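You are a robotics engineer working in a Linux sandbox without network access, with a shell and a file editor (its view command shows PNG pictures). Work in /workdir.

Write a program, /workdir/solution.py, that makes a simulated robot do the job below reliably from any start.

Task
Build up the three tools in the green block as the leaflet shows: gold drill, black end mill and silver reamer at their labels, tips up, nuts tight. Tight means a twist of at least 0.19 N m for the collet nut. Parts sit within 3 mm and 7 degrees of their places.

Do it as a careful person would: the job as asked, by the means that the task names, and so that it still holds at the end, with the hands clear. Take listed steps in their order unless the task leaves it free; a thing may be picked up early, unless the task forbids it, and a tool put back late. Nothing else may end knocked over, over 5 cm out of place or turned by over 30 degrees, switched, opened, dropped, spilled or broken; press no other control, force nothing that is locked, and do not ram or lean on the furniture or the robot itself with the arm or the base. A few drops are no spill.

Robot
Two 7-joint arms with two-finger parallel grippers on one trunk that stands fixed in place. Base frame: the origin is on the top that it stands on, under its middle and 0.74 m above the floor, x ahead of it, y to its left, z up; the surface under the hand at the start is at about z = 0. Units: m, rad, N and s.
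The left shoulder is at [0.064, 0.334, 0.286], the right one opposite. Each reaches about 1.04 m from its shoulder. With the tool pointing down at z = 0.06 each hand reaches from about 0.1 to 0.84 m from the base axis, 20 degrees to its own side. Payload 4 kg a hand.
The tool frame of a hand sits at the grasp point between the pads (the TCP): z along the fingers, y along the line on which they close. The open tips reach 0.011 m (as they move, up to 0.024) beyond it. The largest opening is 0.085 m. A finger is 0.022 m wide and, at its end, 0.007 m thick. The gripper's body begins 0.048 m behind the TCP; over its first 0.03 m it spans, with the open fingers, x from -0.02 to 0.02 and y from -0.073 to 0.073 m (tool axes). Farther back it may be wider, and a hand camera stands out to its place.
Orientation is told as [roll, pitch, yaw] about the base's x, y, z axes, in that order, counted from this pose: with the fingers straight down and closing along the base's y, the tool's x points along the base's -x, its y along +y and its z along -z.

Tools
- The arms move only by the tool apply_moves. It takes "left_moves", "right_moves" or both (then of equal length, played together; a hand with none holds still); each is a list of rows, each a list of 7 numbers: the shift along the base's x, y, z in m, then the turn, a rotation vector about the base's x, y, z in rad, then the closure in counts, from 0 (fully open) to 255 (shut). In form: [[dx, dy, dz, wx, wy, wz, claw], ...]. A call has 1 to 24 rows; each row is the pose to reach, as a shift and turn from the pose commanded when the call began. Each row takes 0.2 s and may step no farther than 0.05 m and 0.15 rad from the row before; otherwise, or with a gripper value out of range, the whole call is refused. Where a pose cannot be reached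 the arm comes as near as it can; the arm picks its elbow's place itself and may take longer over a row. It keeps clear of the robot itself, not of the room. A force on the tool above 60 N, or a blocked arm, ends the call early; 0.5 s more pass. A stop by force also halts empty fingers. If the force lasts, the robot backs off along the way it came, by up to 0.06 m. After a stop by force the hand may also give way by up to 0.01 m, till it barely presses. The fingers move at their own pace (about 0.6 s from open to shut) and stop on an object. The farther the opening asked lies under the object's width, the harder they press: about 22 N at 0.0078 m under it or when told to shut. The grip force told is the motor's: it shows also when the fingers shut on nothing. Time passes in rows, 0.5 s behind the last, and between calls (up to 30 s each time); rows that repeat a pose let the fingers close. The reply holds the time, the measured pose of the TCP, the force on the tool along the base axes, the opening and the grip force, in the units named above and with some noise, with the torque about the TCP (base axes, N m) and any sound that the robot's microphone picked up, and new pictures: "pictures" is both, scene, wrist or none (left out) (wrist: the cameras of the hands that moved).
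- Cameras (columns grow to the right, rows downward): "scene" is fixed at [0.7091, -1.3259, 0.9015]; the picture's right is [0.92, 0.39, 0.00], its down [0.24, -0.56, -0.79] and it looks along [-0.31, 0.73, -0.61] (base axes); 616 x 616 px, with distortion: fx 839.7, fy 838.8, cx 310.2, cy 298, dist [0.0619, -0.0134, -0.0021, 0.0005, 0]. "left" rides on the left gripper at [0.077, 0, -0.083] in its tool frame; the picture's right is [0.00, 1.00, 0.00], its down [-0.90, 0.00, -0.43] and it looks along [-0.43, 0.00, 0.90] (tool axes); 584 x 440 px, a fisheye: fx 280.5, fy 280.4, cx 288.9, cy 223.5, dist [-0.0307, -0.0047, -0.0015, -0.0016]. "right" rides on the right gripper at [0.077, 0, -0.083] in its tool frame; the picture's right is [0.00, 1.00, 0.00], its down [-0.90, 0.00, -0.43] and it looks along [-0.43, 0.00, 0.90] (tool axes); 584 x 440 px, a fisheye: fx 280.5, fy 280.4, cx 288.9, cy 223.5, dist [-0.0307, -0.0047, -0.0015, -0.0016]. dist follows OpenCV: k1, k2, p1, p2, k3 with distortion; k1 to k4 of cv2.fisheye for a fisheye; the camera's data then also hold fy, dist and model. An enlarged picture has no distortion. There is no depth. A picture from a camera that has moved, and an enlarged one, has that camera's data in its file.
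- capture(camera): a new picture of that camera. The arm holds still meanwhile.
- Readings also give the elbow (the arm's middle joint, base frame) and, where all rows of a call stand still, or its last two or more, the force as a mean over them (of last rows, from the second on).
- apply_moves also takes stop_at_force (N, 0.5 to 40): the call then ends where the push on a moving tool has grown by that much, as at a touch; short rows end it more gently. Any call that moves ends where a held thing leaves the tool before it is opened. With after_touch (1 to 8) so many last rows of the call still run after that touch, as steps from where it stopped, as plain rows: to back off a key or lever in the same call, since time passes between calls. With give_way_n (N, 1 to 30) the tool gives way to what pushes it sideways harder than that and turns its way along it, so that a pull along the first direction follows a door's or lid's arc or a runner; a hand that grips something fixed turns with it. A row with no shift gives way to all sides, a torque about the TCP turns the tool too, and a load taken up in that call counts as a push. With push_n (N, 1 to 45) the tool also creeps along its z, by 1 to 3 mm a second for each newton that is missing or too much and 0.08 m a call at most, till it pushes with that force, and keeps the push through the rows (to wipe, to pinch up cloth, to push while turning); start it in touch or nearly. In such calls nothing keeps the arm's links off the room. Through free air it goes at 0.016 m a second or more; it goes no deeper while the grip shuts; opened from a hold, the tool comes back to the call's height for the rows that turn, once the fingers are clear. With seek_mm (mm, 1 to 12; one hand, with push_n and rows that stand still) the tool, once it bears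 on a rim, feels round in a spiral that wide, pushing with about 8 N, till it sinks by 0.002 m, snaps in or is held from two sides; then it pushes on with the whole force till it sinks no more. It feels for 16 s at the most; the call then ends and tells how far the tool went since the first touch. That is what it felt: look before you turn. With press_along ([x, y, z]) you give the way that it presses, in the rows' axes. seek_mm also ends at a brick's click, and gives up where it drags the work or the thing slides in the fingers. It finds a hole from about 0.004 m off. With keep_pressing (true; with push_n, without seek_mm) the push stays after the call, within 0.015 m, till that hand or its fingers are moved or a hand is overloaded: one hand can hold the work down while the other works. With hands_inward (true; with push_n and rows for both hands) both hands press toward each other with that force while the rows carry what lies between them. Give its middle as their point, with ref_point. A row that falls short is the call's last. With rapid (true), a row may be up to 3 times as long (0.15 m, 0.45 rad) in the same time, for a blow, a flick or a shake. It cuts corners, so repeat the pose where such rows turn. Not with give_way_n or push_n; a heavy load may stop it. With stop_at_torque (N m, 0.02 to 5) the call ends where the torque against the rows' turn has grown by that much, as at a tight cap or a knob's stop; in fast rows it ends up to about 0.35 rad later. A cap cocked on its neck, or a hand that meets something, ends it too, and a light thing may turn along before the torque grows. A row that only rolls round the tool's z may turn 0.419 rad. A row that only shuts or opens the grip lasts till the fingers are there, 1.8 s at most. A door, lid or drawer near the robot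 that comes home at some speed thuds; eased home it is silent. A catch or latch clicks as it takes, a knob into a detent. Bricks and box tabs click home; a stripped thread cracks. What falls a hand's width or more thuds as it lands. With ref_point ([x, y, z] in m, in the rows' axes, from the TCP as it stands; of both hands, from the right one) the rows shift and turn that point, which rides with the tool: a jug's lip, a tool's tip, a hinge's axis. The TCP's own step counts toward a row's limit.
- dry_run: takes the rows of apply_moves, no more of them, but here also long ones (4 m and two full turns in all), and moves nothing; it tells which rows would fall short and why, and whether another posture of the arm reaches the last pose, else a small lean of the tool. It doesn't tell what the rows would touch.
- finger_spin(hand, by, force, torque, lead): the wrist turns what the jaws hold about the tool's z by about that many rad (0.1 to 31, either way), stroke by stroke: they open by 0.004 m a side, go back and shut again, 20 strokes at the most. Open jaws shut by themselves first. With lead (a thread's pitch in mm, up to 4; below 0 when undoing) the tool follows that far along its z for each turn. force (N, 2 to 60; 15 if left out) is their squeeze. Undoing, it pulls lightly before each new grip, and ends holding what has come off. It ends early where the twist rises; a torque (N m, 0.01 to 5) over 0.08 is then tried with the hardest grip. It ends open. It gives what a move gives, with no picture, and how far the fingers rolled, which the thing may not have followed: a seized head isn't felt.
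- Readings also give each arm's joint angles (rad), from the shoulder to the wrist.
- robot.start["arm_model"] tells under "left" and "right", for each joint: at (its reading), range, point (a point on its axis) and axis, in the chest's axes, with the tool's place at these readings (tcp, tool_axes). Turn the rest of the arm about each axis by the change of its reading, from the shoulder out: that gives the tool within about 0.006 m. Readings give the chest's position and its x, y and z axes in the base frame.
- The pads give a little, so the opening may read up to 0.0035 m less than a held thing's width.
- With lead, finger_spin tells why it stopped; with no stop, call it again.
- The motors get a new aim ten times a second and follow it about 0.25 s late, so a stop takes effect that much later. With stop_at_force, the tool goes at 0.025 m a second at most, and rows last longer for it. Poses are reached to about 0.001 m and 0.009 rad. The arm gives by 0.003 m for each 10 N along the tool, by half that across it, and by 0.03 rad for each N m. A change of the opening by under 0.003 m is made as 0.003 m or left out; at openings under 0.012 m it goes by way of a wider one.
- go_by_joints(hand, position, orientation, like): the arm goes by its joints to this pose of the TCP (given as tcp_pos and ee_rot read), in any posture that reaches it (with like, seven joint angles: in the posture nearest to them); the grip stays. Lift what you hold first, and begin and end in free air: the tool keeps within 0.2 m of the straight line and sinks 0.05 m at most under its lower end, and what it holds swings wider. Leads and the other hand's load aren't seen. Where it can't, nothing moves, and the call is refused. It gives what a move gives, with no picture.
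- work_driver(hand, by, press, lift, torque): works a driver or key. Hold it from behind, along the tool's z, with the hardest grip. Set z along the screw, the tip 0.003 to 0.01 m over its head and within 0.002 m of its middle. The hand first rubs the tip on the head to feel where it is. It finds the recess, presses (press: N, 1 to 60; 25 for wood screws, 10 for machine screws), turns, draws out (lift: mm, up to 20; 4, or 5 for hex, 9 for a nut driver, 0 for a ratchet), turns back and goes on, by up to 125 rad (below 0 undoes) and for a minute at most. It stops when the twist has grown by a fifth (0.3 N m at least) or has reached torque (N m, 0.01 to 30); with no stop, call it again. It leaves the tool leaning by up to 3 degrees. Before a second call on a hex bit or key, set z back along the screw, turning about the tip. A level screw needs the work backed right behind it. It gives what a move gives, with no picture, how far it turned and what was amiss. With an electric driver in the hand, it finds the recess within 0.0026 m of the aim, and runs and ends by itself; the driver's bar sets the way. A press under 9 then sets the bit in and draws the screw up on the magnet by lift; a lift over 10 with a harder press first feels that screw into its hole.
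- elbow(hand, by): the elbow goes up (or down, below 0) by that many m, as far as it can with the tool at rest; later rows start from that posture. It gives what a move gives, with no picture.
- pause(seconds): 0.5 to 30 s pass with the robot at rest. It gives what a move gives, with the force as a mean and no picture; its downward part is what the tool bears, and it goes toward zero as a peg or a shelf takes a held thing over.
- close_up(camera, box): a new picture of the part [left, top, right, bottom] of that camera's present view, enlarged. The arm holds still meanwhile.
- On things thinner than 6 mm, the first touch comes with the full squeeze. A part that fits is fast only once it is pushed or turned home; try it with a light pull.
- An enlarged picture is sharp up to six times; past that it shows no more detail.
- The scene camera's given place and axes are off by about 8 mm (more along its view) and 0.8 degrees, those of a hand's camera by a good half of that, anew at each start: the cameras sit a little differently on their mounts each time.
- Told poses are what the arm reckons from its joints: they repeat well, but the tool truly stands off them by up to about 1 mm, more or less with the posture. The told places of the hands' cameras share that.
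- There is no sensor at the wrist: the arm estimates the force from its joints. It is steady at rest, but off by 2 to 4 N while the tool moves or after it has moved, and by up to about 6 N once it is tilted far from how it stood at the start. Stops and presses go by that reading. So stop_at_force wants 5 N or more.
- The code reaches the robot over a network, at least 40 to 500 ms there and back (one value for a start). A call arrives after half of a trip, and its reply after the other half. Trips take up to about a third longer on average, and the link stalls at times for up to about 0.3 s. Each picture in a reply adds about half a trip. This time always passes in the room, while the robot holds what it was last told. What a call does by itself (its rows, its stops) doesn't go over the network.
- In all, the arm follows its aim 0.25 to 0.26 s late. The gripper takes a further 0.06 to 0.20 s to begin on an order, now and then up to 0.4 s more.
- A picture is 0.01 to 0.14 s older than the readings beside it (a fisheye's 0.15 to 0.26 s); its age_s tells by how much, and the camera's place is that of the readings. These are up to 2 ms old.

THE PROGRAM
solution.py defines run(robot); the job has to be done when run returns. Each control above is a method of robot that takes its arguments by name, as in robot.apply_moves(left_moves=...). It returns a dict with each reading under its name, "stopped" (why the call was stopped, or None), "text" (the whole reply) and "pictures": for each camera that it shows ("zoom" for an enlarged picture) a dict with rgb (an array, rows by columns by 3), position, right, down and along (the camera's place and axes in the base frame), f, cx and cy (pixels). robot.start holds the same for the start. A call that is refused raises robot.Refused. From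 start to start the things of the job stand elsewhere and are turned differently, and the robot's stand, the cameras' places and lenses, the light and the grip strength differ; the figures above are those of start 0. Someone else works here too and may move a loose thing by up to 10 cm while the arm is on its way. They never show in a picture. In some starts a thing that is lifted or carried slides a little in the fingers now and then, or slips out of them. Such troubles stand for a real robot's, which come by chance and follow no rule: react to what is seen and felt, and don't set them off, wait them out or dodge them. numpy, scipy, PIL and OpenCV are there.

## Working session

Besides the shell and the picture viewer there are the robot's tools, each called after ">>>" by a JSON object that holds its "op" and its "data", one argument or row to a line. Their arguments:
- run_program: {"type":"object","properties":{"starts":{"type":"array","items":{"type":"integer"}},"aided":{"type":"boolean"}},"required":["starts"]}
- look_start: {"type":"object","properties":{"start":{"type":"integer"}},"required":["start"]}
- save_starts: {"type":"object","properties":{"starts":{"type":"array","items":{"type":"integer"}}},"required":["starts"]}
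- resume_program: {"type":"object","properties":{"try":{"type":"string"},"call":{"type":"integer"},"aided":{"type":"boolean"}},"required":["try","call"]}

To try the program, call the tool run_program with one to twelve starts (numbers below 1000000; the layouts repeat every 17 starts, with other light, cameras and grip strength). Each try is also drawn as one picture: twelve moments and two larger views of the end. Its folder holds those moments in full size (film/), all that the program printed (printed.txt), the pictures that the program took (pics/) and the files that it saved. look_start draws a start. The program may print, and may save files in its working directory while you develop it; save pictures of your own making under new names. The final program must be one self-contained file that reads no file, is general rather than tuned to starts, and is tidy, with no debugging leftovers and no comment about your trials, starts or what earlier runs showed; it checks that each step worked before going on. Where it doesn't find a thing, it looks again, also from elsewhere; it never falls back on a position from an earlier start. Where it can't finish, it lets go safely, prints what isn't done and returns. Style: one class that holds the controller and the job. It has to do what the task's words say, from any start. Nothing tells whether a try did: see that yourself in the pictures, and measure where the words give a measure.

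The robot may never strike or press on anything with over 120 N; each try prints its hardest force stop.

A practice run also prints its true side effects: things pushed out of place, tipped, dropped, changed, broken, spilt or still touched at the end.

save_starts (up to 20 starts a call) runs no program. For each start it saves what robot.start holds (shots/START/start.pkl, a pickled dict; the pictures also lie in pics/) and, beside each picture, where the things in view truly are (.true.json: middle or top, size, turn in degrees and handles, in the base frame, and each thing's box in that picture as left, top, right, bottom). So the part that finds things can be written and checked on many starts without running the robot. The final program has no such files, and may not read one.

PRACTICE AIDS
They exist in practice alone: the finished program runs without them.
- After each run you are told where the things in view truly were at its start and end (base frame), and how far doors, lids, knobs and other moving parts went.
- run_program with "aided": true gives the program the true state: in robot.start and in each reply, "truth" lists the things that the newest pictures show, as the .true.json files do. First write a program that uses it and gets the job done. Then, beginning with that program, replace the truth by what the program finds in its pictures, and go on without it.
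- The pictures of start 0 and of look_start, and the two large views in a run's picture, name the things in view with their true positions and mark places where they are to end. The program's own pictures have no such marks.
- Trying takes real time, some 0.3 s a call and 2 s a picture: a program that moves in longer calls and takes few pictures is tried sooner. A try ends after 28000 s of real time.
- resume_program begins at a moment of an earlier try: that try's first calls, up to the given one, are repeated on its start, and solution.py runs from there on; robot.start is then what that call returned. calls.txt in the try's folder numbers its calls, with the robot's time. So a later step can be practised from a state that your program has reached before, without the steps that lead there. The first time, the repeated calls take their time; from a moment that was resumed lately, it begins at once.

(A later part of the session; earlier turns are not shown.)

```bash
cd /workdir; sed -n 295,435p runs/038_start124/log.txt | cut -c1-230
```

```text
[301 690s 1186r] ===== 301 tighten [(0.0, None)]
[302 695s 1191r]     go_by 0 off 0.5 dq 0.09 [ 0.2965 -0.2694  0.2015] [ 0.     0.003 -2.601] F [-1.3  0.8 -0.6] Tz -0.13 w 0.0536 0.0 q [ 0.34 -0.01  0.09  2.25  0.    0.9   0.3 ] 
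[304 699s 1195r]     apply 15 {'stop_at_force': 9} [ 0.2957 -0.2689  0.1171] [ 0.    -0.002 -2.599] F [-1.7  0.5  3. ] Tz -0.14 w 0.0536 0.0 q [ 0.24  0.2  -0.01  2.41  0.    0.53  0.29] 
[304 699s 1195r] stroke 22 [ 0.2965 -0.2692  0.117   0.      0.     -2.6   ] -5.33
[305 700s 1197r]     apply 2  [ 0.2967 -0.2687  0.1174] [ 0.002  0.    -2.599] F [-2.6  0.9  1.6] Tz -0.2 w 0.0416 22.5 q [ 0.24  0.2  -0.01  2.4   0.    0.53  0.29] 
[306 703s 1204r]     apply 7 {'rapid': True} [ 0.2967 -0.2685  0.1168] [ 0.002 -0.007  0.953] F [1.8 1.3 1.7] Tz -0.01 w 0.0416 22.7 q [ 1.31  0.54  1.49  2.44 -0.78  0.82 -1.43] 
[307 704s 1206r]     apply 2  [ 0.2963 -0.2692  0.117 ] [ 0.002 -0.007  0.953] F [ 0.9 -0.6  1.1] Tz 0.0 w 0.0529 0.2 q [ 1.31  0.54  1.49  2.44 -0.78  0.82 -1.43] 
[308 707s 1209r]     apply 7 {'rapid': True} [ 0.2965 -0.2684  0.1179] [ 0.001 -0.003 -2.594] F [-0.4  0.3 -0.3] Tz -0.06 w 0.0529 0.1 q [-0.22  0.25 -0.56  2.39  0.26  0.56  0.01] 
[309 709s 1212r]     apply 2  [ 0.2965 -0.2684  0.1178] [ 0.    -0.003 -2.597] F [-0.2  0.3  0.2] Tz -0.07 w 0.0416 22.6 q [-0.22  0.25 -0.55  2.39  0.26  0.56  0.01] 
[310 712s 1219r]     apply 7 {'rapid': True} [ 0.2965 -0.2681  0.1171] [ 0.    -0.009  0.951] F [0.5 2.3 4.9] Tz 0.03 w 0.0416 22.7 q [ 1.22  0.37  1.26  2.44 -0.61  0.67 -1.68] 
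[311 713s 1221r]     apply 2  [ 0.2965 -0.2685  0.1167] [-0.005 -0.002  0.951] F [-0.2  1.   2. ] Tz 0.05 w 0.0529 0.0 q [ 1.23  0.38  1.26  2.44 -0.6   0.66 -1.69] 
[312 715s 1223r]     apply 7 {'rapid': True} [ 0.2968 -0.2692  0.1171] [ 0.005 -0.004 -2.597] F [-0.5  0.1  1.3] Tz -0.04 w 0.0529 0.0 q [-0.43  0.31 -0.82  2.39  0.43  0.59 -0.19] 
[313 717s 1225r]     apply 2  [ 0.2965 -0.269   0.1171] [ 0.003 -0.003 -2.601] F [-0.6 -0.3  1.4] Tz -0.05 w 0.0416 22.8 q [-0.43  0.31 -0.82  2.38  0.42  0.59 -0.19] 
[314 719s 1233r]     apply 7 {'rapid': True} [ 0.2972 -0.2686  0.1166] [ 0.002 -0.007  0.951] F [0.2 3.4 0.5] Tz 0.04 w 0.0416 22.3 q [ 0.83  0.23  0.7   2.43 -0.3   0.55 -2.08] 
[315 720s 1235r]     apply 2  [ 0.2971 -0.2694  0.1166] [ 0.    -0.005  0.955] F [-0.1  0.5  0.8] Tz -0.08 w 0.0529 0.0 q [ 0.83  0.23  0.7   2.43 -0.29  0.55 -2.08] 
[316 723s 1237r]     apply 7 {'rapid': True} [ 0.2964 -0.2691  0.1171] [ 0.002 -0.002 -2.594] F [-0.1  1.2  1.6] Tz 0.01 w 0.0529 0.1 q [-0.71  0.57 -1.32  2.38  0.82  0.8  -0.66] 
[317 725s 1239r]     apply 2  [ 0.2967 -0.2691  0.1173] [ 0.002 -0.002 -2.595] F [0.3 1.7 2. ] Tz 0.06 w 0.0416 23.0 q [-0.71  0.57 -1.32  2.38  0.82  0.8  -0.66] 
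[318 727s 1247r]     apply 7 {'rapid': True} [ 0.297  -0.2687  0.1166] [ 0.002 -0.007  0.951] F [0.6 3.6 2. ] Tz 0.18 w 0.0416 22.6 q [ 0.51  0.2   0.32  2.42 -0.14  0.53 -2.28] 
[319 728s 1248r]     apply 2  [ 0.297  -0.2687  0.1166] [ 0.002 -0.007  0.951] F [0.  1.  2.3] Tz 0.18 w 0.0529 0.0 q [ 0.51  0.2   0.31  2.42 -0.13  0.53 -2.28] 
[320 731s 1251r]     apply 7 {'rapid': True} [ 0.2972 -0.2689  0.1169] [-0.002  0.    -2.599] F [-0.4  0.4  0.5] Tz -0.08 w 0.0529 0.0 q [-0.72  0.59 -1.35  2.38  0.84  0.82 -0.69] 
[321 732s 1253r]     apply 2  [ 0.2969 -0.269   0.1179] [ 0.     0.    -2.601] F [-0.8  0.6  0. ] Tz -0.18 w 0.0416 21.9 q [-0.73  0.59 -1.35  2.38  0.84  0.82 -0.69] 
[322 735s 1261r]     apply 7 {'rapid': True} [ 0.2967 -0.2687  0.117 ] [-0.002 -0.003  0.955] F [ 0.7 -0.3  1.2] Tz 0.08 w 0.0416 22.9 q [ 0.41  0.2   0.19  2.42 -0.08  0.53 -2.34] 
[323 736s 1263r]     apply 2  [ 0.2967 -0.2687  0.117 ] [-0.002 -0.003  0.955] F [0.4 0.3 1.3] Tz 0.05 w 0.0531 0.1 q [ 0.41  0.2   0.19  2.42 -0.08  0.53 -2.34] 
[324 739s 1265r]     apply 7 {'rapid': True} [ 0.2966 -0.2689  0.118 ] [-0.001  0.    -2.597] F [-1.  -0.1  1.2] Tz -0.12 w 0.0531 0.1 q [-0.72  0.55 -1.31  2.38  0.8   0.78 -0.64] 
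[325 740s 1267r]     apply 2  [ 0.2967 -0.269   0.1179] [-0.001 -0.002 -2.599] F [-0.9 -0.2  1.4] Tz -0.11 w 0.0416 23.0 q [-0.71  0.55 -1.3   2.38  0.8   0.78 -0.64] 
[326 742s 1274r]     apply 7 {'rapid': True} [ 0.2968 -0.2687  0.1171] [-0.002 -0.005  0.944] F [-0.4 -0.3  5.6] Tz -0.05 w 0.0416 22.4 q [ 0.43  0.2   0.22  2.42 -0.09  0.52 -2.34] 
[327 744s 1277r]     apply 2  [ 0.2968 -0.2685  0.1161] [-0.002 -0.005  0.951] F [ 0.1 -0.3  2.9] Tz -0.1 w 0.0531 0.0 q [ 0.43  0.2   0.21  2.42 -0.09  0.52 -2.33] 
[328 746s 1279r]     apply 7 {'rapid': True} [ 0.2972 -0.2688  0.1177] [-0.002  0.002 -2.595] F [-0.1  1.1  1.8] Tz -0.02 w 0.0531 0.1 q [-0.74  0.64 -1.41  2.38  0.89  0.87 -0.75] 
[329 748s 1281r]     apply 2  [ 0.2967 -0.2689  0.1172] [-0.002  0.    -2.595] F [0.2 0.9 2.1] Tz -0.04 w 0.0416 22.3 q [-0.74  0.64 -1.41  2.38  0.89  0.87 -0.75] 
[330 750s 1288r]     apply 7 {'rapid': True} [ 0.2967 -0.2685  0.1163] [ 0.    -0.007  0.949] F [-1.7  4.2  1.7] Tz -0.14 w 0.0416 23.0 q [ 0.43  0.2   0.22  2.42 -0.1   0.52 -2.33] 
[331 751s 1290r]     apply 2  [ 0.2966 -0.2696  0.1163] [ 0.    -0.009  0.949] F [-1.5  1.8  2. ] Tz -0.21 w 0.0531 0.1 q [ 0.42  0.2   0.21  2.42 -0.09  0.52 -2.32] 
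[332 754s 1292r]     apply 7 {'rapid': True} [ 0.2966 -0.2689  0.1174] [-0.001 -0.003 -2.597] F [-2.3  1.1  1.8] Tz 0.15 w 0.0531 0.0 q [-0.74  0.67 -1.43  2.38  0.9   0.89 -0.78] 
[333 756s 1295r]     apply 2  [ 0.297  -0.2689  0.1178] [ 0.    -0.003 -2.597] F [-1.7  1.2  2.1] Tz 0.17 w 0.0416 22.7 q [-0.74  0.66 -1.43  2.38  0.9   0.9  -0.78] 
[334 758s 1302r]     apply 7 {'rapid': True} [ 0.2966 -0.2685  0.1167] [-0.002 -0.005  0.953] F [-0.6  0.3  1.2] Tz -0.08 w 0.0416 22.8 q [ 0.49  0.2   0.29  2.42 -0.12  0.53 -2.3 ] 
[335 760s 1303r]     apply 2  [ 0.2966 -0.2686  0.1167] [-0.002 -0.005  0.953] F [-0.6  0.2  0.8] Tz -0.03 w 0.0531 0.1 q [ 0.49  0.2   0.29  2.42 -0.12  0.53 -2.3 ] 
[336 762s 1306r]     apply 7 {'rapid': True} [ 0.2966 -0.2693  0.1174] [-0.003  0.001 -2.595] F [-1.2  1.   1. ] Tz 0.09 w 0.0531 0.0 q [-0.74  0.62 -1.39  2.38  0.87  0.85 -0.73] 
[337 764s 1309r]     apply 2  [ 0.2964 -0.2691  0.1173] [-0.002 -0.002 -2.599] F [-0.4  0.5  1.7] Tz 0.08 w 0.0416 22.7 q [-0.74  0.62 -1.39  2.38  0.87  0.85 -0.73] 
[338 767s 1317r]     apply 7 {'rapid': True} [ 0.297  -0.2686  0.1161] [ 0.    -0.007  0.953] F [0.6 2.4 0.6] Tz 0.04 w 0.0416 22.3 q [ 0.48  0.2   0.27  2.42 -0.12  0.52 -2.3 ] 
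[339 768s 1318r]     apply 2  [ 0.2962 -0.2693  0.1162] [-0.002 -0.007  0.953] F [-0.2  1.  -0.2] Tz 0.01 w 0.0531 0.0 q [ 0.47  0.2   0.27  2.42 -0.12  0.52 -2.3 ] 
[340 770s 1321r]     apply 7 {'rapid': True} [ 0.2973 -0.2692  0.1181] [-0.002 -0.002 -2.597] F [-0.1  0.7  0.5] Tz 0.03 w 0.0531 0.0 q [-0.75  0.67 -1.44  2.38  0.9   0.9  -0.78] 
[341 772s 1323r]     apply 2  [ 0.297  -0.269   0.1178] [-0.002 -0.002 -2.599] F [ 0.1 -0.1  0.9] Tz 0.04 w 0.0416 22.8 q [-0.74  0.67 -1.44  2.38  0.9   0.9  -0.78] 
[342 774s 1331r]     apply 7 {'rapid': True} [ 0.2966 -0.2687  0.1165] [-0.004 -0.004  0.954] F [ 0.2  2.6 -0.3] Tz 0.2 w 0.0416 23.2 q [ 0.5   0.2   0.29  2.42 -0.12  0.52 -2.3 ] 
[343 775s 1334r]     apply 2  [ 0.2966 -0.2687  0.1165] [-0.004 -0.004  0.954] F [ 0.2  0.7 -0.3] Tz 0.1 w 0.0531 0.0 q [ 0.49  0.2   0.29  2.42 -0.11  0.52 -2.3 ] 
[344 778s 1336r]     apply 7 {'rapid': True} [ 0.2963 -0.2689  0.1176] [-0.004  0.002 -2.595] F [-0.8  1.6  0.8] Tz -0.07 w 0.0531 0.1 q [-0.74  0.63 -1.4   2.38  0.87  0.85 -0.74] 
[345 779s 1340r]     apply 2  [ 0.2962 -0.2691  0.1175] [-0.002  0.    -2.597] F [-0.4  1.4  0.8] Tz -0.07 w 0.0416 22.7 q [-0.74  0.63 -1.4   2.38  0.87  0.85 -0.74] 
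[346 782s 1350r]     apply 7 {'rapid': True} [ 0.2964 -0.2687  0.1166] [ 0.    -0.004  0.953] F [-1.3  2.5  2.2] Tz 0.09 w 0.0416 22.8 q [ 0.46  0.2   0.25  2.42 -0.1   0.53 -2.31] 
[347 783s 1354r]     apply 2  [ 0.2964 -0.2687  0.1166] [ 0.    -0.004  0.953] F [-0.5  1.2  1.6] Tz -0.05 w 0.0531 0.2 q [ 0.46  0.2   0.25  2.42 -0.1   0.53 -2.31] 
[348 786s 1357r]     apply 7 {'rapid': True} [ 0.2964 -0.2687  0.1179] [ 0.     0.    -2.591] F [-0.6  0.7  0.5] Tz 0.01 w 0.0531 0.0 q [-0.71  0.55 -1.31  2.38  0.8   0.78 -0.63] 
[349 786s 1358r]     apply 1 {'rapid': True} [ 0.2964 -0.2691  0.1175] [ 0.    -0.002 -2.698] F [ 0.9 -0.3  0.1] Tz 0.08 w 0.0531 0.1 q [-0.7   0.53 -1.27  2.38  0.78  0.76 -0.7 ] 
[350 787s 1358r]     apply 1 {'rapid': True} [ 0.2965 -0.2692  0.1172] [ 0.002 -0.002 -2.791] F [-0.5 -0.1  1.3] Tz 0.11 w 0.0531 0.1 q [-0.69  0.51 -1.24  2.38  0.75  0.74 -0.77] 
[351 788s 1359r]     apply 1 {'rapid': True} [ 0.2968 -0.2694  0.1171] [ 0.002  0.    -2.895] F [-0.7  0.4  0. ] Tz 0.12 w 0.0531 0.0 q [-0.67  0.48 -1.21  2.38  0.73  0.72 -0.84] 
[352 789s 1360r]     apply 1 {'rapid': True} [ 0.2967 -0.2684  0.1178] [ 0.002  0.    -2.988] F [0.2 0.3 1.7] Tz 0.07 w 0.0531 0.0 q [-0.66  0.46 -1.18  2.38  0.7   0.7  -0.9 ] 
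[353 790s 1361r]     apply 1 {'rapid': True} [ 0.2965 -0.2688  0.1173] [ 0.     0.    -3.091] F [-0.2 -0.2  0.3] Tz -0.05 w 0.0531 0.0 q [-0.65  0.46 -1.17  2.38  0.69  0.7  -0.99] 
[354 791s 1362r]     apply 1 {'rapid': True} [ 0.2964 -0.269   0.1171] [0.002 0.    3.098] F [ 1.  -0.5  1.1] Tz -0.03 w 0.0531 0.0 q [-0.64  0.44 -1.14  2.38  0.66  0.68 -1.05] 
[355 791s 1363r]     apply 1 {'rapid': True} [ 0.2965 -0.269   0.1171] [0.002 0.    3.   ] F [-0.4  0.7  1.1] Tz 0.0 w 0.0531 0.1 q [-0.62  0.42 -1.1   2.38  0.64  0.66 -1.12] 
[356 792s 1364r]     apply 1 {'rapid': True} [ 0.2966 -0.2692  0.1181] [0.002 0.    2.902] F [-1.   1.1  1.1] Tz 0.07 w 0.0531 0.2 q [-0.61  0.4  -1.08  2.38  0.61  0.65 -1.18] 
[356 792s 1364r] twist 0.046
[357 793s 1365r]     apply 2 {'rapid': True} [ 0.2973 -0.2693  0.1181] [-0.001 -0.002 -2.593] F [0.2 1.1 1.8] Tz -0.02 w 0.0531 0.0 q [-0.74  0.65 -1.42  2.38  0.89  0.88 -0.75] 
[358 795s 1369r]     apply 2  [ 0.297  -0.2689  0.118 ] [-0.004 -0.003 -2.598] F [0.7 1.  2. ] Tz -0.06 w 0.0416 22.7 q [-0.74  0.65 -1.42  2.37  0.89  0.88 -0.76] 
[359 796s 1372r]     apply 1 {'rapid': True} [ 0.2968 -0.269   0.1178] [-0.002 -0.004 -2.691] F [-0.8  0.5  1.1] Tz 0.14 w 0.0416 22.8 q [-0.74  0.63 -1.39  2.38  0.87  0.86 -0.82] 
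[360 796s 1375r]     apply 1 {'rapid': True} [ 0.2975 -0.2685  0.1177] [-0.002 -0.001 -2.786] F [1.1 0.6 0. ] Tz 0.25 w 0.0416 22.7 q [-0.73  0.6  -1.36  2.37  0.85  0.83 -0.89] 
[361 797s 1379r]     apply 1 {'rapid': True} [ 0.296  -0.269   0.1178] [ 0.002 -0.002 -2.882] F [0.4 0.2 0.4] Tz 0.15 w 0.0416 22.5 q [-0.72  0.59 -1.35  2.38  0.84  0.82 -0.97] 
[362 798s 1383r]     apply 1 {'rapid': True} [ 0.2967 -0.2689  0.1177] [ 0.    -0.001 -2.984] F [-0.4  1.   2.1] Tz 0.05 w 0.0416 22.7 q [-0.72  0.56 -1.32  2.38  0.81  0.79 -1.04] 
[363 799s 1386r]     apply 1 {'rapid': True} [ 0.2976 -0.2688  0.1176] [ 0.     0.    -3.077] F [2.3 1.7 1.4] Tz 0.3 w 0.0416 22.8 q [-0.71  0.55 -1.29  2.38  0.79  0.77 -1.1 ] 
[364 800s 1390r]     apply 1 {'rapid': True} [ 0.2964 -0.269   0.1177] [0.002 0.    3.11 ] F [0.  1.1 1.6] Tz 0.21 w 0.0416 23.0 q [-0.7   0.52 -1.26  2.38  0.77  0.75 -1.17] 
[365 800s 1394r]     apply 1 {'rapid': True} [ 0.2962 -0.2689  0.1176] [0.    0.    3.005] F [0.1 1.8 1. ] Tz 0.16 w 0.0416 22.9 q [-0.68  0.5  -1.23  2.38  0.74  0.73 -1.24] 
[366 801s 1397r]     apply 1 {'rapid': True} [ 0.2956 -0.2686  0.1176] [ 0.    -0.002  2.909] F [-2.3  2.3  1.2] Tz 0.19 w 0.0416 22.9 q [-0.68  0.49 -1.23  2.38  0.73  0.72 -1.33] 
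[366 801s 1397r] twist 0.181
[367 802s 1400r]     apply 2  [ 0.2966 -0.2685  0.1174] [ 0.    -0.002  2.901] F [-0.8  1.   0.4] Tz 0.05 w 0.0531 0.1 q [-0.68  0.49 -1.22  2.38  0.73  0.72 -1.33] 
[368 804s 1402r]     apply 7  [ 0.297  -0.269   0.1777] [ 0.    -0.002  2.901] F [-1.7  0.4  0.1] Tz -0.02 w 0.0531 0.0 q [-0.96  0.4  -1.52  2.27  0.51  0.92 -1.12] 
[370 810s 1412r]     go_by 0 off 0.4 dq 0.01 [ 0.2618 -0.265   0.1954] [ 0.138 -0.091 -2.259] F [ 0.1 -1.  -0.1] Tz -0.09 w 0.0531 0.1 q [ 0.54 -0.05  0.    2.33  0.2   0.91  0.22] 
[371 814s 1416r]     go_by 0 off 0.4 dq 0.01 [ 0.3114 -0.323   0.2151] [ 0.056 -0.293 -1.107] F [-0.9  1.7  1.6] Tz 0.08 w 0.0531 0.1 q [ 0.39 -0.09  0.01  2.32  0.38  0.86  1.42] 
[372 815s 1418r]     go_by 0 off 0.7 dq 0.17 [ 0.2952 -0.2664  0.2173] [-0.002 -0.349 -1.049] F [ 0.1 -0.6  2.5] Tz -0.14 w 0.0531 0.1 q [ 0.53 -0.   -0.16  2.26  0.41  1.    1.15] 
[373 815s 1423r] sight nut mid [ 0.2969 -0.2692  0.114 ] tilt 0.8 score 0.57 foot 0.103 axis off [-0.6  0.2  0. ] views [np.float64(0.49), np.float64(0.58)]
[373 815s 1423r] PRINT Once more: the nut is not tight yet.
[374 817s 1424r]     apply 2  [ 0.2952 -0.2669  0.217 ] [-0.002 -0.347 -1.051] F [ 0.2 -0.3  2.4] Tz -0.14 w 0.0591 0.1 q [ 0.53 -0.   -0.16  2.26  0.41  0.99  1.15] 
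[374 817s 1424r] ===== 374 tighten [(0.0, None)]
[375 818s 1425r]     apply 2  [ 0.2952 -0.2669  0.2169] [-0.003 -0.347 -1.051] F [ 0.3 -0.3  2.4] Tz -0.14 w 0.0531 0.1 q [ 0.53 -0.   -0.16  2.26  0.41  0.99  1.15] 
[376 820s 1428r]     go_by 0 off 0.3 dq 0.07 [ 0.2109 -0.277   0.1784] [ 0.025 -0.064 -1.91 ] F [0.3 0.8 0.9] Tz 0.2 w 0.0531 0.1 q [ 0.39 -0.15 -0.05  2.47  0.08  0.85  0.74] 
[377 822s 1430r]     go_by 0 off 0.8 dq 0.02 [ 0.2973 -0.2694  0.2022] [-0.003  0.    -2.599] F [-1.5  1.6  1.6] Tz 0.06 w 0.0531 0.1 q [ 0.26 -0.    0.02  2.24 -0.    0.9   0.3 ] 
[379 827s 1435r]     apply 15 {'stop_at_force': 9} [ 0.2955 -0.2689  0.117 ] [-0.003  0.    -2.597] F [0.7 0.1 2.2] Tz 0.01 w 0.0531 0.1 q [ 0.26  0.2   0.02  2.41 -0.01  0.53  0.31] 
[379 827s 1435r] stroke 22 [ 0.2965 -0.2692  0.117   0.      0.     -2.6   ] -5.33
[380 828s 1442r]     apply 2  [ 0.2956 -0.2691  0.117 ] [ 0.004 -0.004 -2.599] F [0.5 0.  2.4] Tz 0.02 w 0.0416 23.0 q [0.27 0.2  0.02 2.41 0.   0.53 0.29] 
[381 831s 1453r]     apply 7 {'rapid': True} [ 0.2961 -0.2691  0.1164] [ 0.    -0.004  0.953] F [0.1 1.3 4. ] Tz 0.19 w 0.0416 22.1 q [ 1.32  0.54  1.49  2.44 -0.78  0.82 -1.43] 
[382 832s 1456r]     apply 2  [ 0.2962 -0.2691  0.1153] [ 0.    -0.003  0.951] F [-0.3  1.2  0.9] Tz 0.0 w 0.0531 0.1 q [ 1.31  0.54  1.49  2.44 -0.79  0.82 -1.43] 
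[383 834s 1459r]     apply 7 {'rapid': True} [ 0.2963 -0.2692  0.1168] [ 0.003 -0.006 -2.601] F [-0.3  0.9 -0.4] Tz -0.05 w 0.0531 0.1 q [-0.22  0.26 -0.56  2.39  0.27  0.55 -0.01] 
[384 836s 1463r]     apply 2  [ 0.2959 -0.2691  0.1167] [ 0.003  0.    -2.601] F [-0.6  0.7  0.2] Tz -0.01 w 0.0416 22.8 q [-0.23  0.25 -0.56  2.4   0.27  0.55 -0.01] 
[385 838s 1474r]     apply 7 {'rapid': True} [ 0.2965 -0.2689  0.1164] [0.    0.004 0.955] F [-0.4  0.   4.3] Tz 0.29 w 0.0416 22.5 q [ 1.22  0.39  1.25  2.44 -0.6   0.68 -1.69] 
[386 840s 1477r]     apply 2  [ 0.2953 -0.269   0.116 ] [ 0.006 -0.004  0.955] F [-1.8  0.3  0.9] Tz -0.02 w 0.0531 0.1 q [ 1.21  0.38  1.24  2.44 -0.61  0.67 -1.68] 
[387 842s 1480r]     apply 7 {'rapid': True} [ 0.2958 -0.2695  0.1165] [ 0.006 -0.002 -2.599] F [-1.1  0.2  0.3] Tz -0.12 w 0.0531 0.1 q [-0.43  0.31 -0.82  2.39  0.43  0.58 -0.19] 
[388 844s 1484r]     apply 2  [ 0.2959 -0.2692  0.1167] [ 0.004  0.    -2.599] F [-0.8  0.9 -0.1] Tz -0.11 w 0.0416 22.9 q [-0.43  0.31 -0.82  2.39  0.43  0.58 -0.19] 
[389 846s 1497r]     apply 7 {'rapid': True} [ 0.2959 -0.2693  0.1161] [0.    0.    0.953] F [0.7 1.9 1.3] Tz -0.04 w 0.0416 22.8 q [ 0.81  0.23  0.67  2.43 -0.27  0.55 -2.11] 
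[390 848s 1501r]     apply 2  [ 0.2958 -0.2694  0.1154] [0.    0.002 0.953] F [0.5 1.1 1.4] Tz -0.12 w 0.0531 0.2 q [ 0.8   0.23  0.66  2.43 -0.27  0.55 -2.11] 
[391 850s 1504r]     apply 7 {'rapid': True} [ 0.2962 -0.269   0.117 ] [ 0.004  0.005 -2.598] F [-0.1  0.4  2.1] Tz -0.04 w 0.0531 0.1 q [-0.73  0.59 -1.36  2.39  0.85  0.82 -0.71] 
[392 851s 1505r]     apply 1 {'rapid': True} [ 0.2959 -0.2689  0.1166] [ 0.003  0.002 -2.7  ] F [-0.4  0.5  1. ] Tz -0.06 w 0.0531 0.0 q [-0.71  0.57 -1.32  2.39  0.83  0.79 -0.78] 
[393 852s 1506r]     apply 1 {'rapid': True} [ 0.2959 -0.269   0.1166] [ 0.005  0.004 -2.793] F [-0.3 -0.1  1.1] Tz -0.21 w 0.0531 0.1 q [-0.7   0.55 -1.3   2.39  0.81  0.77 -0.84] 
[394 853s 1507r]     apply 1 {'rapid': True} [ 0.2959 -0.269   0.1162] [ 0.004  0.003 -2.894] F [-0.6  0.2  1.4] Tz -0.19 w 0.0531 0.1 q [-0.69  0.52 -1.26  2.39  0.78  0.75 -0.91] 
[395 854s 1508r]     apply 1 {'rapid': True} [ 0.2959 -0.2692  0.1161] [ 0.005  0.004 -2.995] F [0.2 0.3 1.3] Tz -0.1 w 0.0531 0.0 q [-0.68  0.5  -1.23  2.39  0.76  0.73 -0.98] 
[396 854s 1509r]     apply 1 {'rapid': True} [ 0.2959 -0.2692  0.117 ] [ 0.005  0.003 -3.087] F [-0.4  0.   1.1] Tz -0.04 w 0.0531 0.1 q [-0.68  0.49 -1.23  2.38  0.74  0.72 -1.06] 
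[397 855s 1511r]     apply 1 {'rapid': True} [ 0.2958 -0.2688  0.1165] [0.005 0.004 3.094] F [-1.  -0.5  0.9] Tz -0.09 w 0.0531 0.0 q [-0.66  0.47 -1.19  2.39  0.72  0.7  -1.13] 
[398 856s 1513r]     apply 1 {'rapid': True} [ 0.2961 -0.2688  0.1165] [0.005 0.003 3.   ] F [-0.4  0.3  0.8] Tz 0.05 w 0.0531 0.1 q [-0.64  0.45 -1.16  2.39  0.7   0.69 -1.19] 
[399 857s 1514r]     apply 1 {'rapid': True} [ 0.2959 -0.2691  0.1171] [0.005 0.004 2.901] F [1.7 0.7 2.1] Tz 0.03 w 0.0531 0.0 q [-0.63  0.43 -1.13  2.38  0.66  0.68 -1.25] 
[399 857s 1514r] twist -0.076
[400 858s 1515r]     apply 2 {'rapid': True} [ 0.296  -0.2691  0.1166] [ 0.003  0.005 -2.599] F [-0.7  0.   1. ] Tz 0.0 w 0.0531 0.0 q [-0.75  0.73 -1.49  2.39  0.96  0.95 -0.86] 
[401 860s 1519r]     apply 2  [ 0.2955 -0.2691  0.1177] [ 0.002 -0.002 -2.601] F [-1.2  0.6  2.8] Tz -0.01 w 0.0416 22.6 q [-0.75  0.73 -1.49  2.38  0.95  0.96 -0.85] 
[402 860s 1522r]     apply 1 {'rapid': True} [ 0.2954 -0.269   0.1173] [ 0.002 -0.002 -2.695] F [-0.1  0.2  1.5] Tz 0.18 w 0.0416 22.7 q [-0.74  0.7  -1.47  2.38  0.93  0.93 -0.92] 
[403 861s 1526r]     apply 1 {'rapid': True} [ 0.2956 -0.269   0.1172] [ 0.    -0.003 -2.787] F [ 0.6 -0.2  2.5] Tz 0.18 w 0.0416 23.1 q [-0.74  0.68 -1.44  2.38  0.91  0.91 -0.99] 
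[404 862s 1530r]     apply 1 {'rapid': True} [ 0.2955 -0.2689  0.1171] [ 0.    -0.004 -2.888] F [0.9 0.1 2.5] Tz 0.23 w 0.0416 22.4 q [-0.74  0.65 -1.42  2.38  0.89  0.88 -1.06] 
[405 863s 1533r]     apply 1 {'rapid': True} [ 0.2957 -0.2687  0.1171] [ 0.002  0.002 -2.986] F [0.2 0.5 0.3] Tz 0.32 w 0.0416 22.3 q [-0.74  0.64 -1.4   2.38  0.89  0.86 -1.14] 
[406 864s 1536r]     apply 1 {'rapid': True} [ 0.2949 -0.2687  0.1166] [ 0.     0.002 -3.079] F [-3.3 -0.1  1.6] Tz 0.39 w 0.0416 23.1 q [-0.73  0.61 -1.38  2.39  0.87  0.83 -1.21] 
[407 864s 1539r]     apply 1 {'rapid': True} [ 0.2963 -0.2689  0.1169] [-0.002  0.     3.105] F [-0.7 -1.4  1.3] Tz 0.26 w 0.0416 22.8 q [-0.72  0.59 -1.35  2.38  0.84  0.81 -1.27] 
[408 865s 1542r]     apply 1 {'rapid': True} [ 0.2957 -0.2686  0.1165] [0.003 0.    3.007] F [ 0.5 -0.6  1. ] Tz 0.13 w 0.0416 22.6 q [-0.71  0.56 -1.32  2.38  0.82  0.79 -1.34] 
[409 866s 1546r]     apply 1 {'rapid': True} [ 0.295  -0.2684  0.1166] [ 0.    -0.004  2.907] F [-1.6  3.2  2. ] Tz 0.13 w 0.0416 22.6 q [-0.71  0.55 -1.3   2.38  0.8   0.78 -1.42] 
[409 866s 1546r] twist 0.228
[410 868s 1548r]     apply 2  [ 0.2959 -0.2693  0.1167] [ 0.    -0.004  2.899] F [-0.1  1.5  0.9] Tz -0.13 w 0.0531 0.1 q [-0.71  0.55 -1.3   2.38  0.8   0.78 -1.42] 
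[411 870s 1550r]     apply 7  [ 0.296  -0.269   0.1771] [ 0.002 -0.004  2.899] F [ 0.3  1.6 -1.2] Tz -0.01 w 0.0531 0.1 q [-0.95  0.49 -1.59  2.27  0.6   0.98 -1.24] 
[413 875s 1559r]     go_by 0 off 0.3 dq 0.02 [ 0.2619 -0.2649  0.1954] [ 0.135 -0.091 -2.262] F [-0.5 -0.1  1. ] Tz -0.02 w 0.0531 0.0 q [ 0.56 -0.04  0.02  2.33  0.2   0.91  0.22] 
[414 878s 1564r]     go_by 0 off 0.4 dq 0.09 [ 0.227  -0.2192  0.1956] [-0.009 -0.143 -1.18 ] F [ 0.5 -0.8  2.8] Tz 0.16 w 0.0531 0.1 q [ 0.7  -0.05 -0.08  2.33  0.16  0.93  1.09] 
[415 880s 1565r]     go_by 0 off 0.6 dq 0.06 [ 0.2957 -0.2666  0.2168] [-0.007 -0.348 -1.049] F [-0.7  2.1  1.4] Tz -0.11 w 0.0531 0.1 q [ 0.65 -0.   -0.04  2.26  0.41  1.    1.15] 
[416 880s 1568r] sight nut mid [ 0.297  -0.2687  0.114 ] tilt 0.1 score 0.59 foot 0.103 axis off [-0.6  0.2  0. ] views [np.float64(0.49), np.float64(0.58)]
[416 880s 1568r] ===== 416 install [(-0.095, 'nut')]
[416 880s 1569r] take nut mid [ 0.4975 -0.5469  0.035 ] tilt 0.0 score 0.53 socket -0.095
[417 885s 1575r]     go_by 0 off 0.5 dq 0.09 [ 0.238  -0.4186  0.2172] [ 0.07  -0.391 -2.588] F [-0.6  0.3  0.8] Tz -0.12 w 0.0531 0.0 q [0.04 0.06 0.09 2.21 0.29 1.18 0.45] 
[418 888s 1578r]     go_by 0 off 0.7 dq 0.02 [ 0.4973 -0.5467  0.1344] [ 0.    -0.005 -2.442] F [-0.8  1.3  1.2] Tz -0.09 w 0.0531 0.0 q [-0.47  0.6  -0.02  1.61  0.02  0.93  1.14] 
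[421 889s 1582r]     apply 3  [ 0.4972 -0.5489  0.1345] [ 0.     0.007 -2.441] F [0.7 0.5 0.7] Tz -0.04 w 0.0531 0.0 q [-0.48  0.6  -0.02  1.62  0.01  0.92  1.16] 
[421 889s 1582r] hover nut mid [ 0.4966 -0.5483  0.035 ] tilt 0.0 score 0.61
[422 893s 1585r]     apply 15 {'stop_at_force': 9} [ 0.4963 -0.5475  0.0491] [-0.002 -0.002 -2.449] F [-0.2  0.7  1.8] Tz 0.17 w 0.0531 0.0 q [-0.48  0.74 -0.02  1.69  0.02  0.71  1.14] 
[423 894s 1587r]     apply 2  [ 0.4963 -0.5475  0.0494] [ 0.    -0.002 -2.449] F [-0.2  0.9  1.9] Tz 0.16 w 0.0421 22.7 q [-0.48  0.74 -0.02  1.69  0.02  0.71  1.14] 
[424 897s 1592r]     apply 10  [ 0.4957 -0.5482  0.163 ] [ 0.    -0.002 -2.449] F [ 0.7  0.8 -1.4] Tz -0.15 w 0.0421 22.5 q [-0.48  0.56 -0.03  1.58  0.02  1.    1.14] 
[424 897s 1592r] taken [ 0.4963 -0.5475  0.0494  0.     -0.002  -2.449 ] held [-0.0002  0.      0.0254] [-0.002 -0.    -1.   ]
[425 900s 1600r]     go_by 0 off 0.6 dq 0.02 [ 0.3874 -0.3169  0.2295] [-0.016 -0.005 -1.646] F [ 1.1  0.1 -0.6] Tz -0.14 w 0.0421 22.6 q [ 0.02  0.15 -0.02  1.96  0.01  1.04  1.45] 
[426 902s 1603r]     go_by 0 off 1.0 dq 0.01 [ 0.1944 -0.2486  0.2267] [-0.017  0.011 -0.841] F [1.1 0.  0.1] Tz -0.01 w 0.0421 22.9 q [ 0.54 -0.26  0.01  2.35 -0.    1.07  1.77] 
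[427 905s 1608r]     go_by 0 off 0.3 dq 0.10 [ 0.2294 -0.202   0.2122] [-0.002  0.002 -1.309] F [ 0.2 -1.1  0.3] Tz -0.05 w 0.0421 22.8 q [ 0.55 -0.1  -0.08  2.29 -0.01  0.95  1.21] 
[429 906s 1610r]     apply 3  [ 0.2291 -0.2022  0.2122] [ 0.004 -0.009 -1.307] F [-0.3  0.4  0.8] Tz -0.02 w 0.0421 22.7 q [ 0.55 -0.1  -0.09  2.29  0.    0.95  1.19] 
[430 912s 1620r]     apply 24 {'stop_at_force': 7} [ 0.2296 -0.2023  0.1333] [ 0.     0.002 -1.307] F [-0.1  1.3  4.5] Tz 0.04 w 0.0421 23.2 q [ 0.55  0.09 -0.09  2.46  0.01  0.59  1.18] 
[430 912s 1620r] lowered [ 0.2296 -0.2024  0.1079] False
[431 913s 1622r]     apply 2  [ 0.2292 -0.2026  0.1314] [ 0.     0.002 -1.307] F [0.1 1.2 1.3] Tz 0.06 w 0.0536 0.1 q [ 0.55  0.1  -0.09  2.47  0.01  0.58  1.18] 
[432 915s 1624r]     apply 8  [ 0.2296 -0.2024  0.2127] [ 0.     0.002 -1.307] F [-0.3  0.7  0.8] Tz 0.13 w 0.0536 0.0 q [ 0.63 -0.1  -0.    2.29 -0.    0.95  1.2 ] 
[434 919s 1631r]     go_by 0 off 0.7 dq 0.01 [ 0.2268 -0.2025  0.217 ] [-0.002 -0.346  0.263] F [ 0.3 -0.8  0.8] Tz 0.06 w 0.0536 0.1 q [ 1.   -0.34  0.01  2.5   0.34  0.75  2.2 ] 
[435 919s 1634r] sight nut mid [ 0.2298 -0.2024  0.1195] tilt 0.6 score 0.57 foot 0.1085 axis off [-0.4 -0.2  0. ] views [np.float64(0.41), np.float64(0.59)]
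[435 919s 1634r] ===== 435 tighten [(-0.095, None)]
```

```bash
cd /workdir; grep -n finger_spin runs/009_start0/calls.txt runs/012_start0/calls.txt | head -20; ls runs/009_start0 runs/012_start0 | head -40; grep -n -i -A12 "finger_spin\|spin" runs/012_start0/printed.txt | head -80
```

```text
runs/009_start0/calls.txt:57:57 132.3 s finger_spin
runs/009_start0/calls.txt:60:60 193.0 s finger_spin
runs/009_start0/calls.txt:63:63 268.7 s finger_spin
runs/009_start0/calls.txt:66:66 298.5 s finger_spin
runs/012_start0/calls.txt:90:90 192.2 s finger_spin
runs/012_start0/calls.txt:91:91 204.8 s finger_spin
runs/012_start0/calls.txt:92:92 217.7 s finger_spin
runs/012_start0/calls.txt:93:93 246.5 s finger_spin
runs/012_start0/calls.txt:94:94 273.0 s finger_spin
runs/012_start0/calls.txt:95:95 290.9 s finger_spin
runs/012_start0/calls.txt:96:96 309.4 s finger_spin
runs/012_start0/calls.txt:97:97 333.4 s finger_spin
runs/009_start0:
calls.txt
film
film.png
pics
pics.pkl
printed.txt
solution.py

runs/012_start0:
calls.txt
film
film.png
printed.txt
solution.py
7:spin 0.15 real 39 sim 192.2 z 0.1246 yaw 109.2 Fz 1.2 Tz 0.17 w 0.0624 g 0.0 nut [(0.113, -45.0, 0)] None
8-     ['fingers rolled: 2.007', 'strokes: 2']
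9:spin 0.2 real 64 sim 204.8 z 0.1249 yaw 103.5 Fz -1.0 Tz 0.18 w 0.0637 g 0.0 nut [(0.113, -44.0, 0)] the twist at the wrist rose to the torque asked for
10-     ['fingers rolled: 0.035', 'strokes: 2', 'stopped: the twist at the wrist rose to the torque asked for']
11:spin 0.25 real 88 sim 217.7 z 0.1249 yaw 90.4 Fz -0.2 Tz 0.24 w 0.0637 g 0.0 nut [(0.113, -44.0, 0)] the twist at the wrist rose to the torque asked for
12-     ['fingers rolled: 0.035', 'strokes: 2', 'stopped: the twist at the wrist rose to the torque asked for']
13:spin 0.3 real 150 sim 246.5 z 0.1242 yaw 86.3 Fz 1.5 Tz 0.2 w 0.0624 g 0.1 nut [(0.113, -45.0, 0)] None
14-     ['fingers rolled: 2.007', 'strokes: 3']
15:spin 0.4 real 203 sim 273.0 z 0.1244 yaw 94.0 Fz 0.8 Tz 0.11 w 0.0637 g 0.1 nut [(0.113, -45.0, 0)] None
16-     ['fingers rolled: 2.007', 'strokes: 3']
17:spin 0.5 real 242 sim 290.9 z 0.1244 yaw 40.3 Fz -0.2 Tz 0.11 w 0.0637 g 0.1 nut [(0.113, -45.0, 0)] None
18-     ['fingers rolled: 2.007', 'strokes: 2']
19:spin 0.7 real 283 sim 309.4 z 0.1268 yaw -13.5 Fz 0.2 Tz 0.14 w 0.0637 g 0.0 nut [(0.113, -45.0, 0)] None
20-     ['fingers rolled: 2.007', 'strokes: 3']
21:spin 1.0 real 330 sim 333.4 z 0.1282 yaw -6.5 Fz 0.2 Tz 0.02 w 0.0637 g 0.1 nut [(0.113, -45.0, 0)] None
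22-     ['fingers rolled: 2.007', 'strokes: 3']
```

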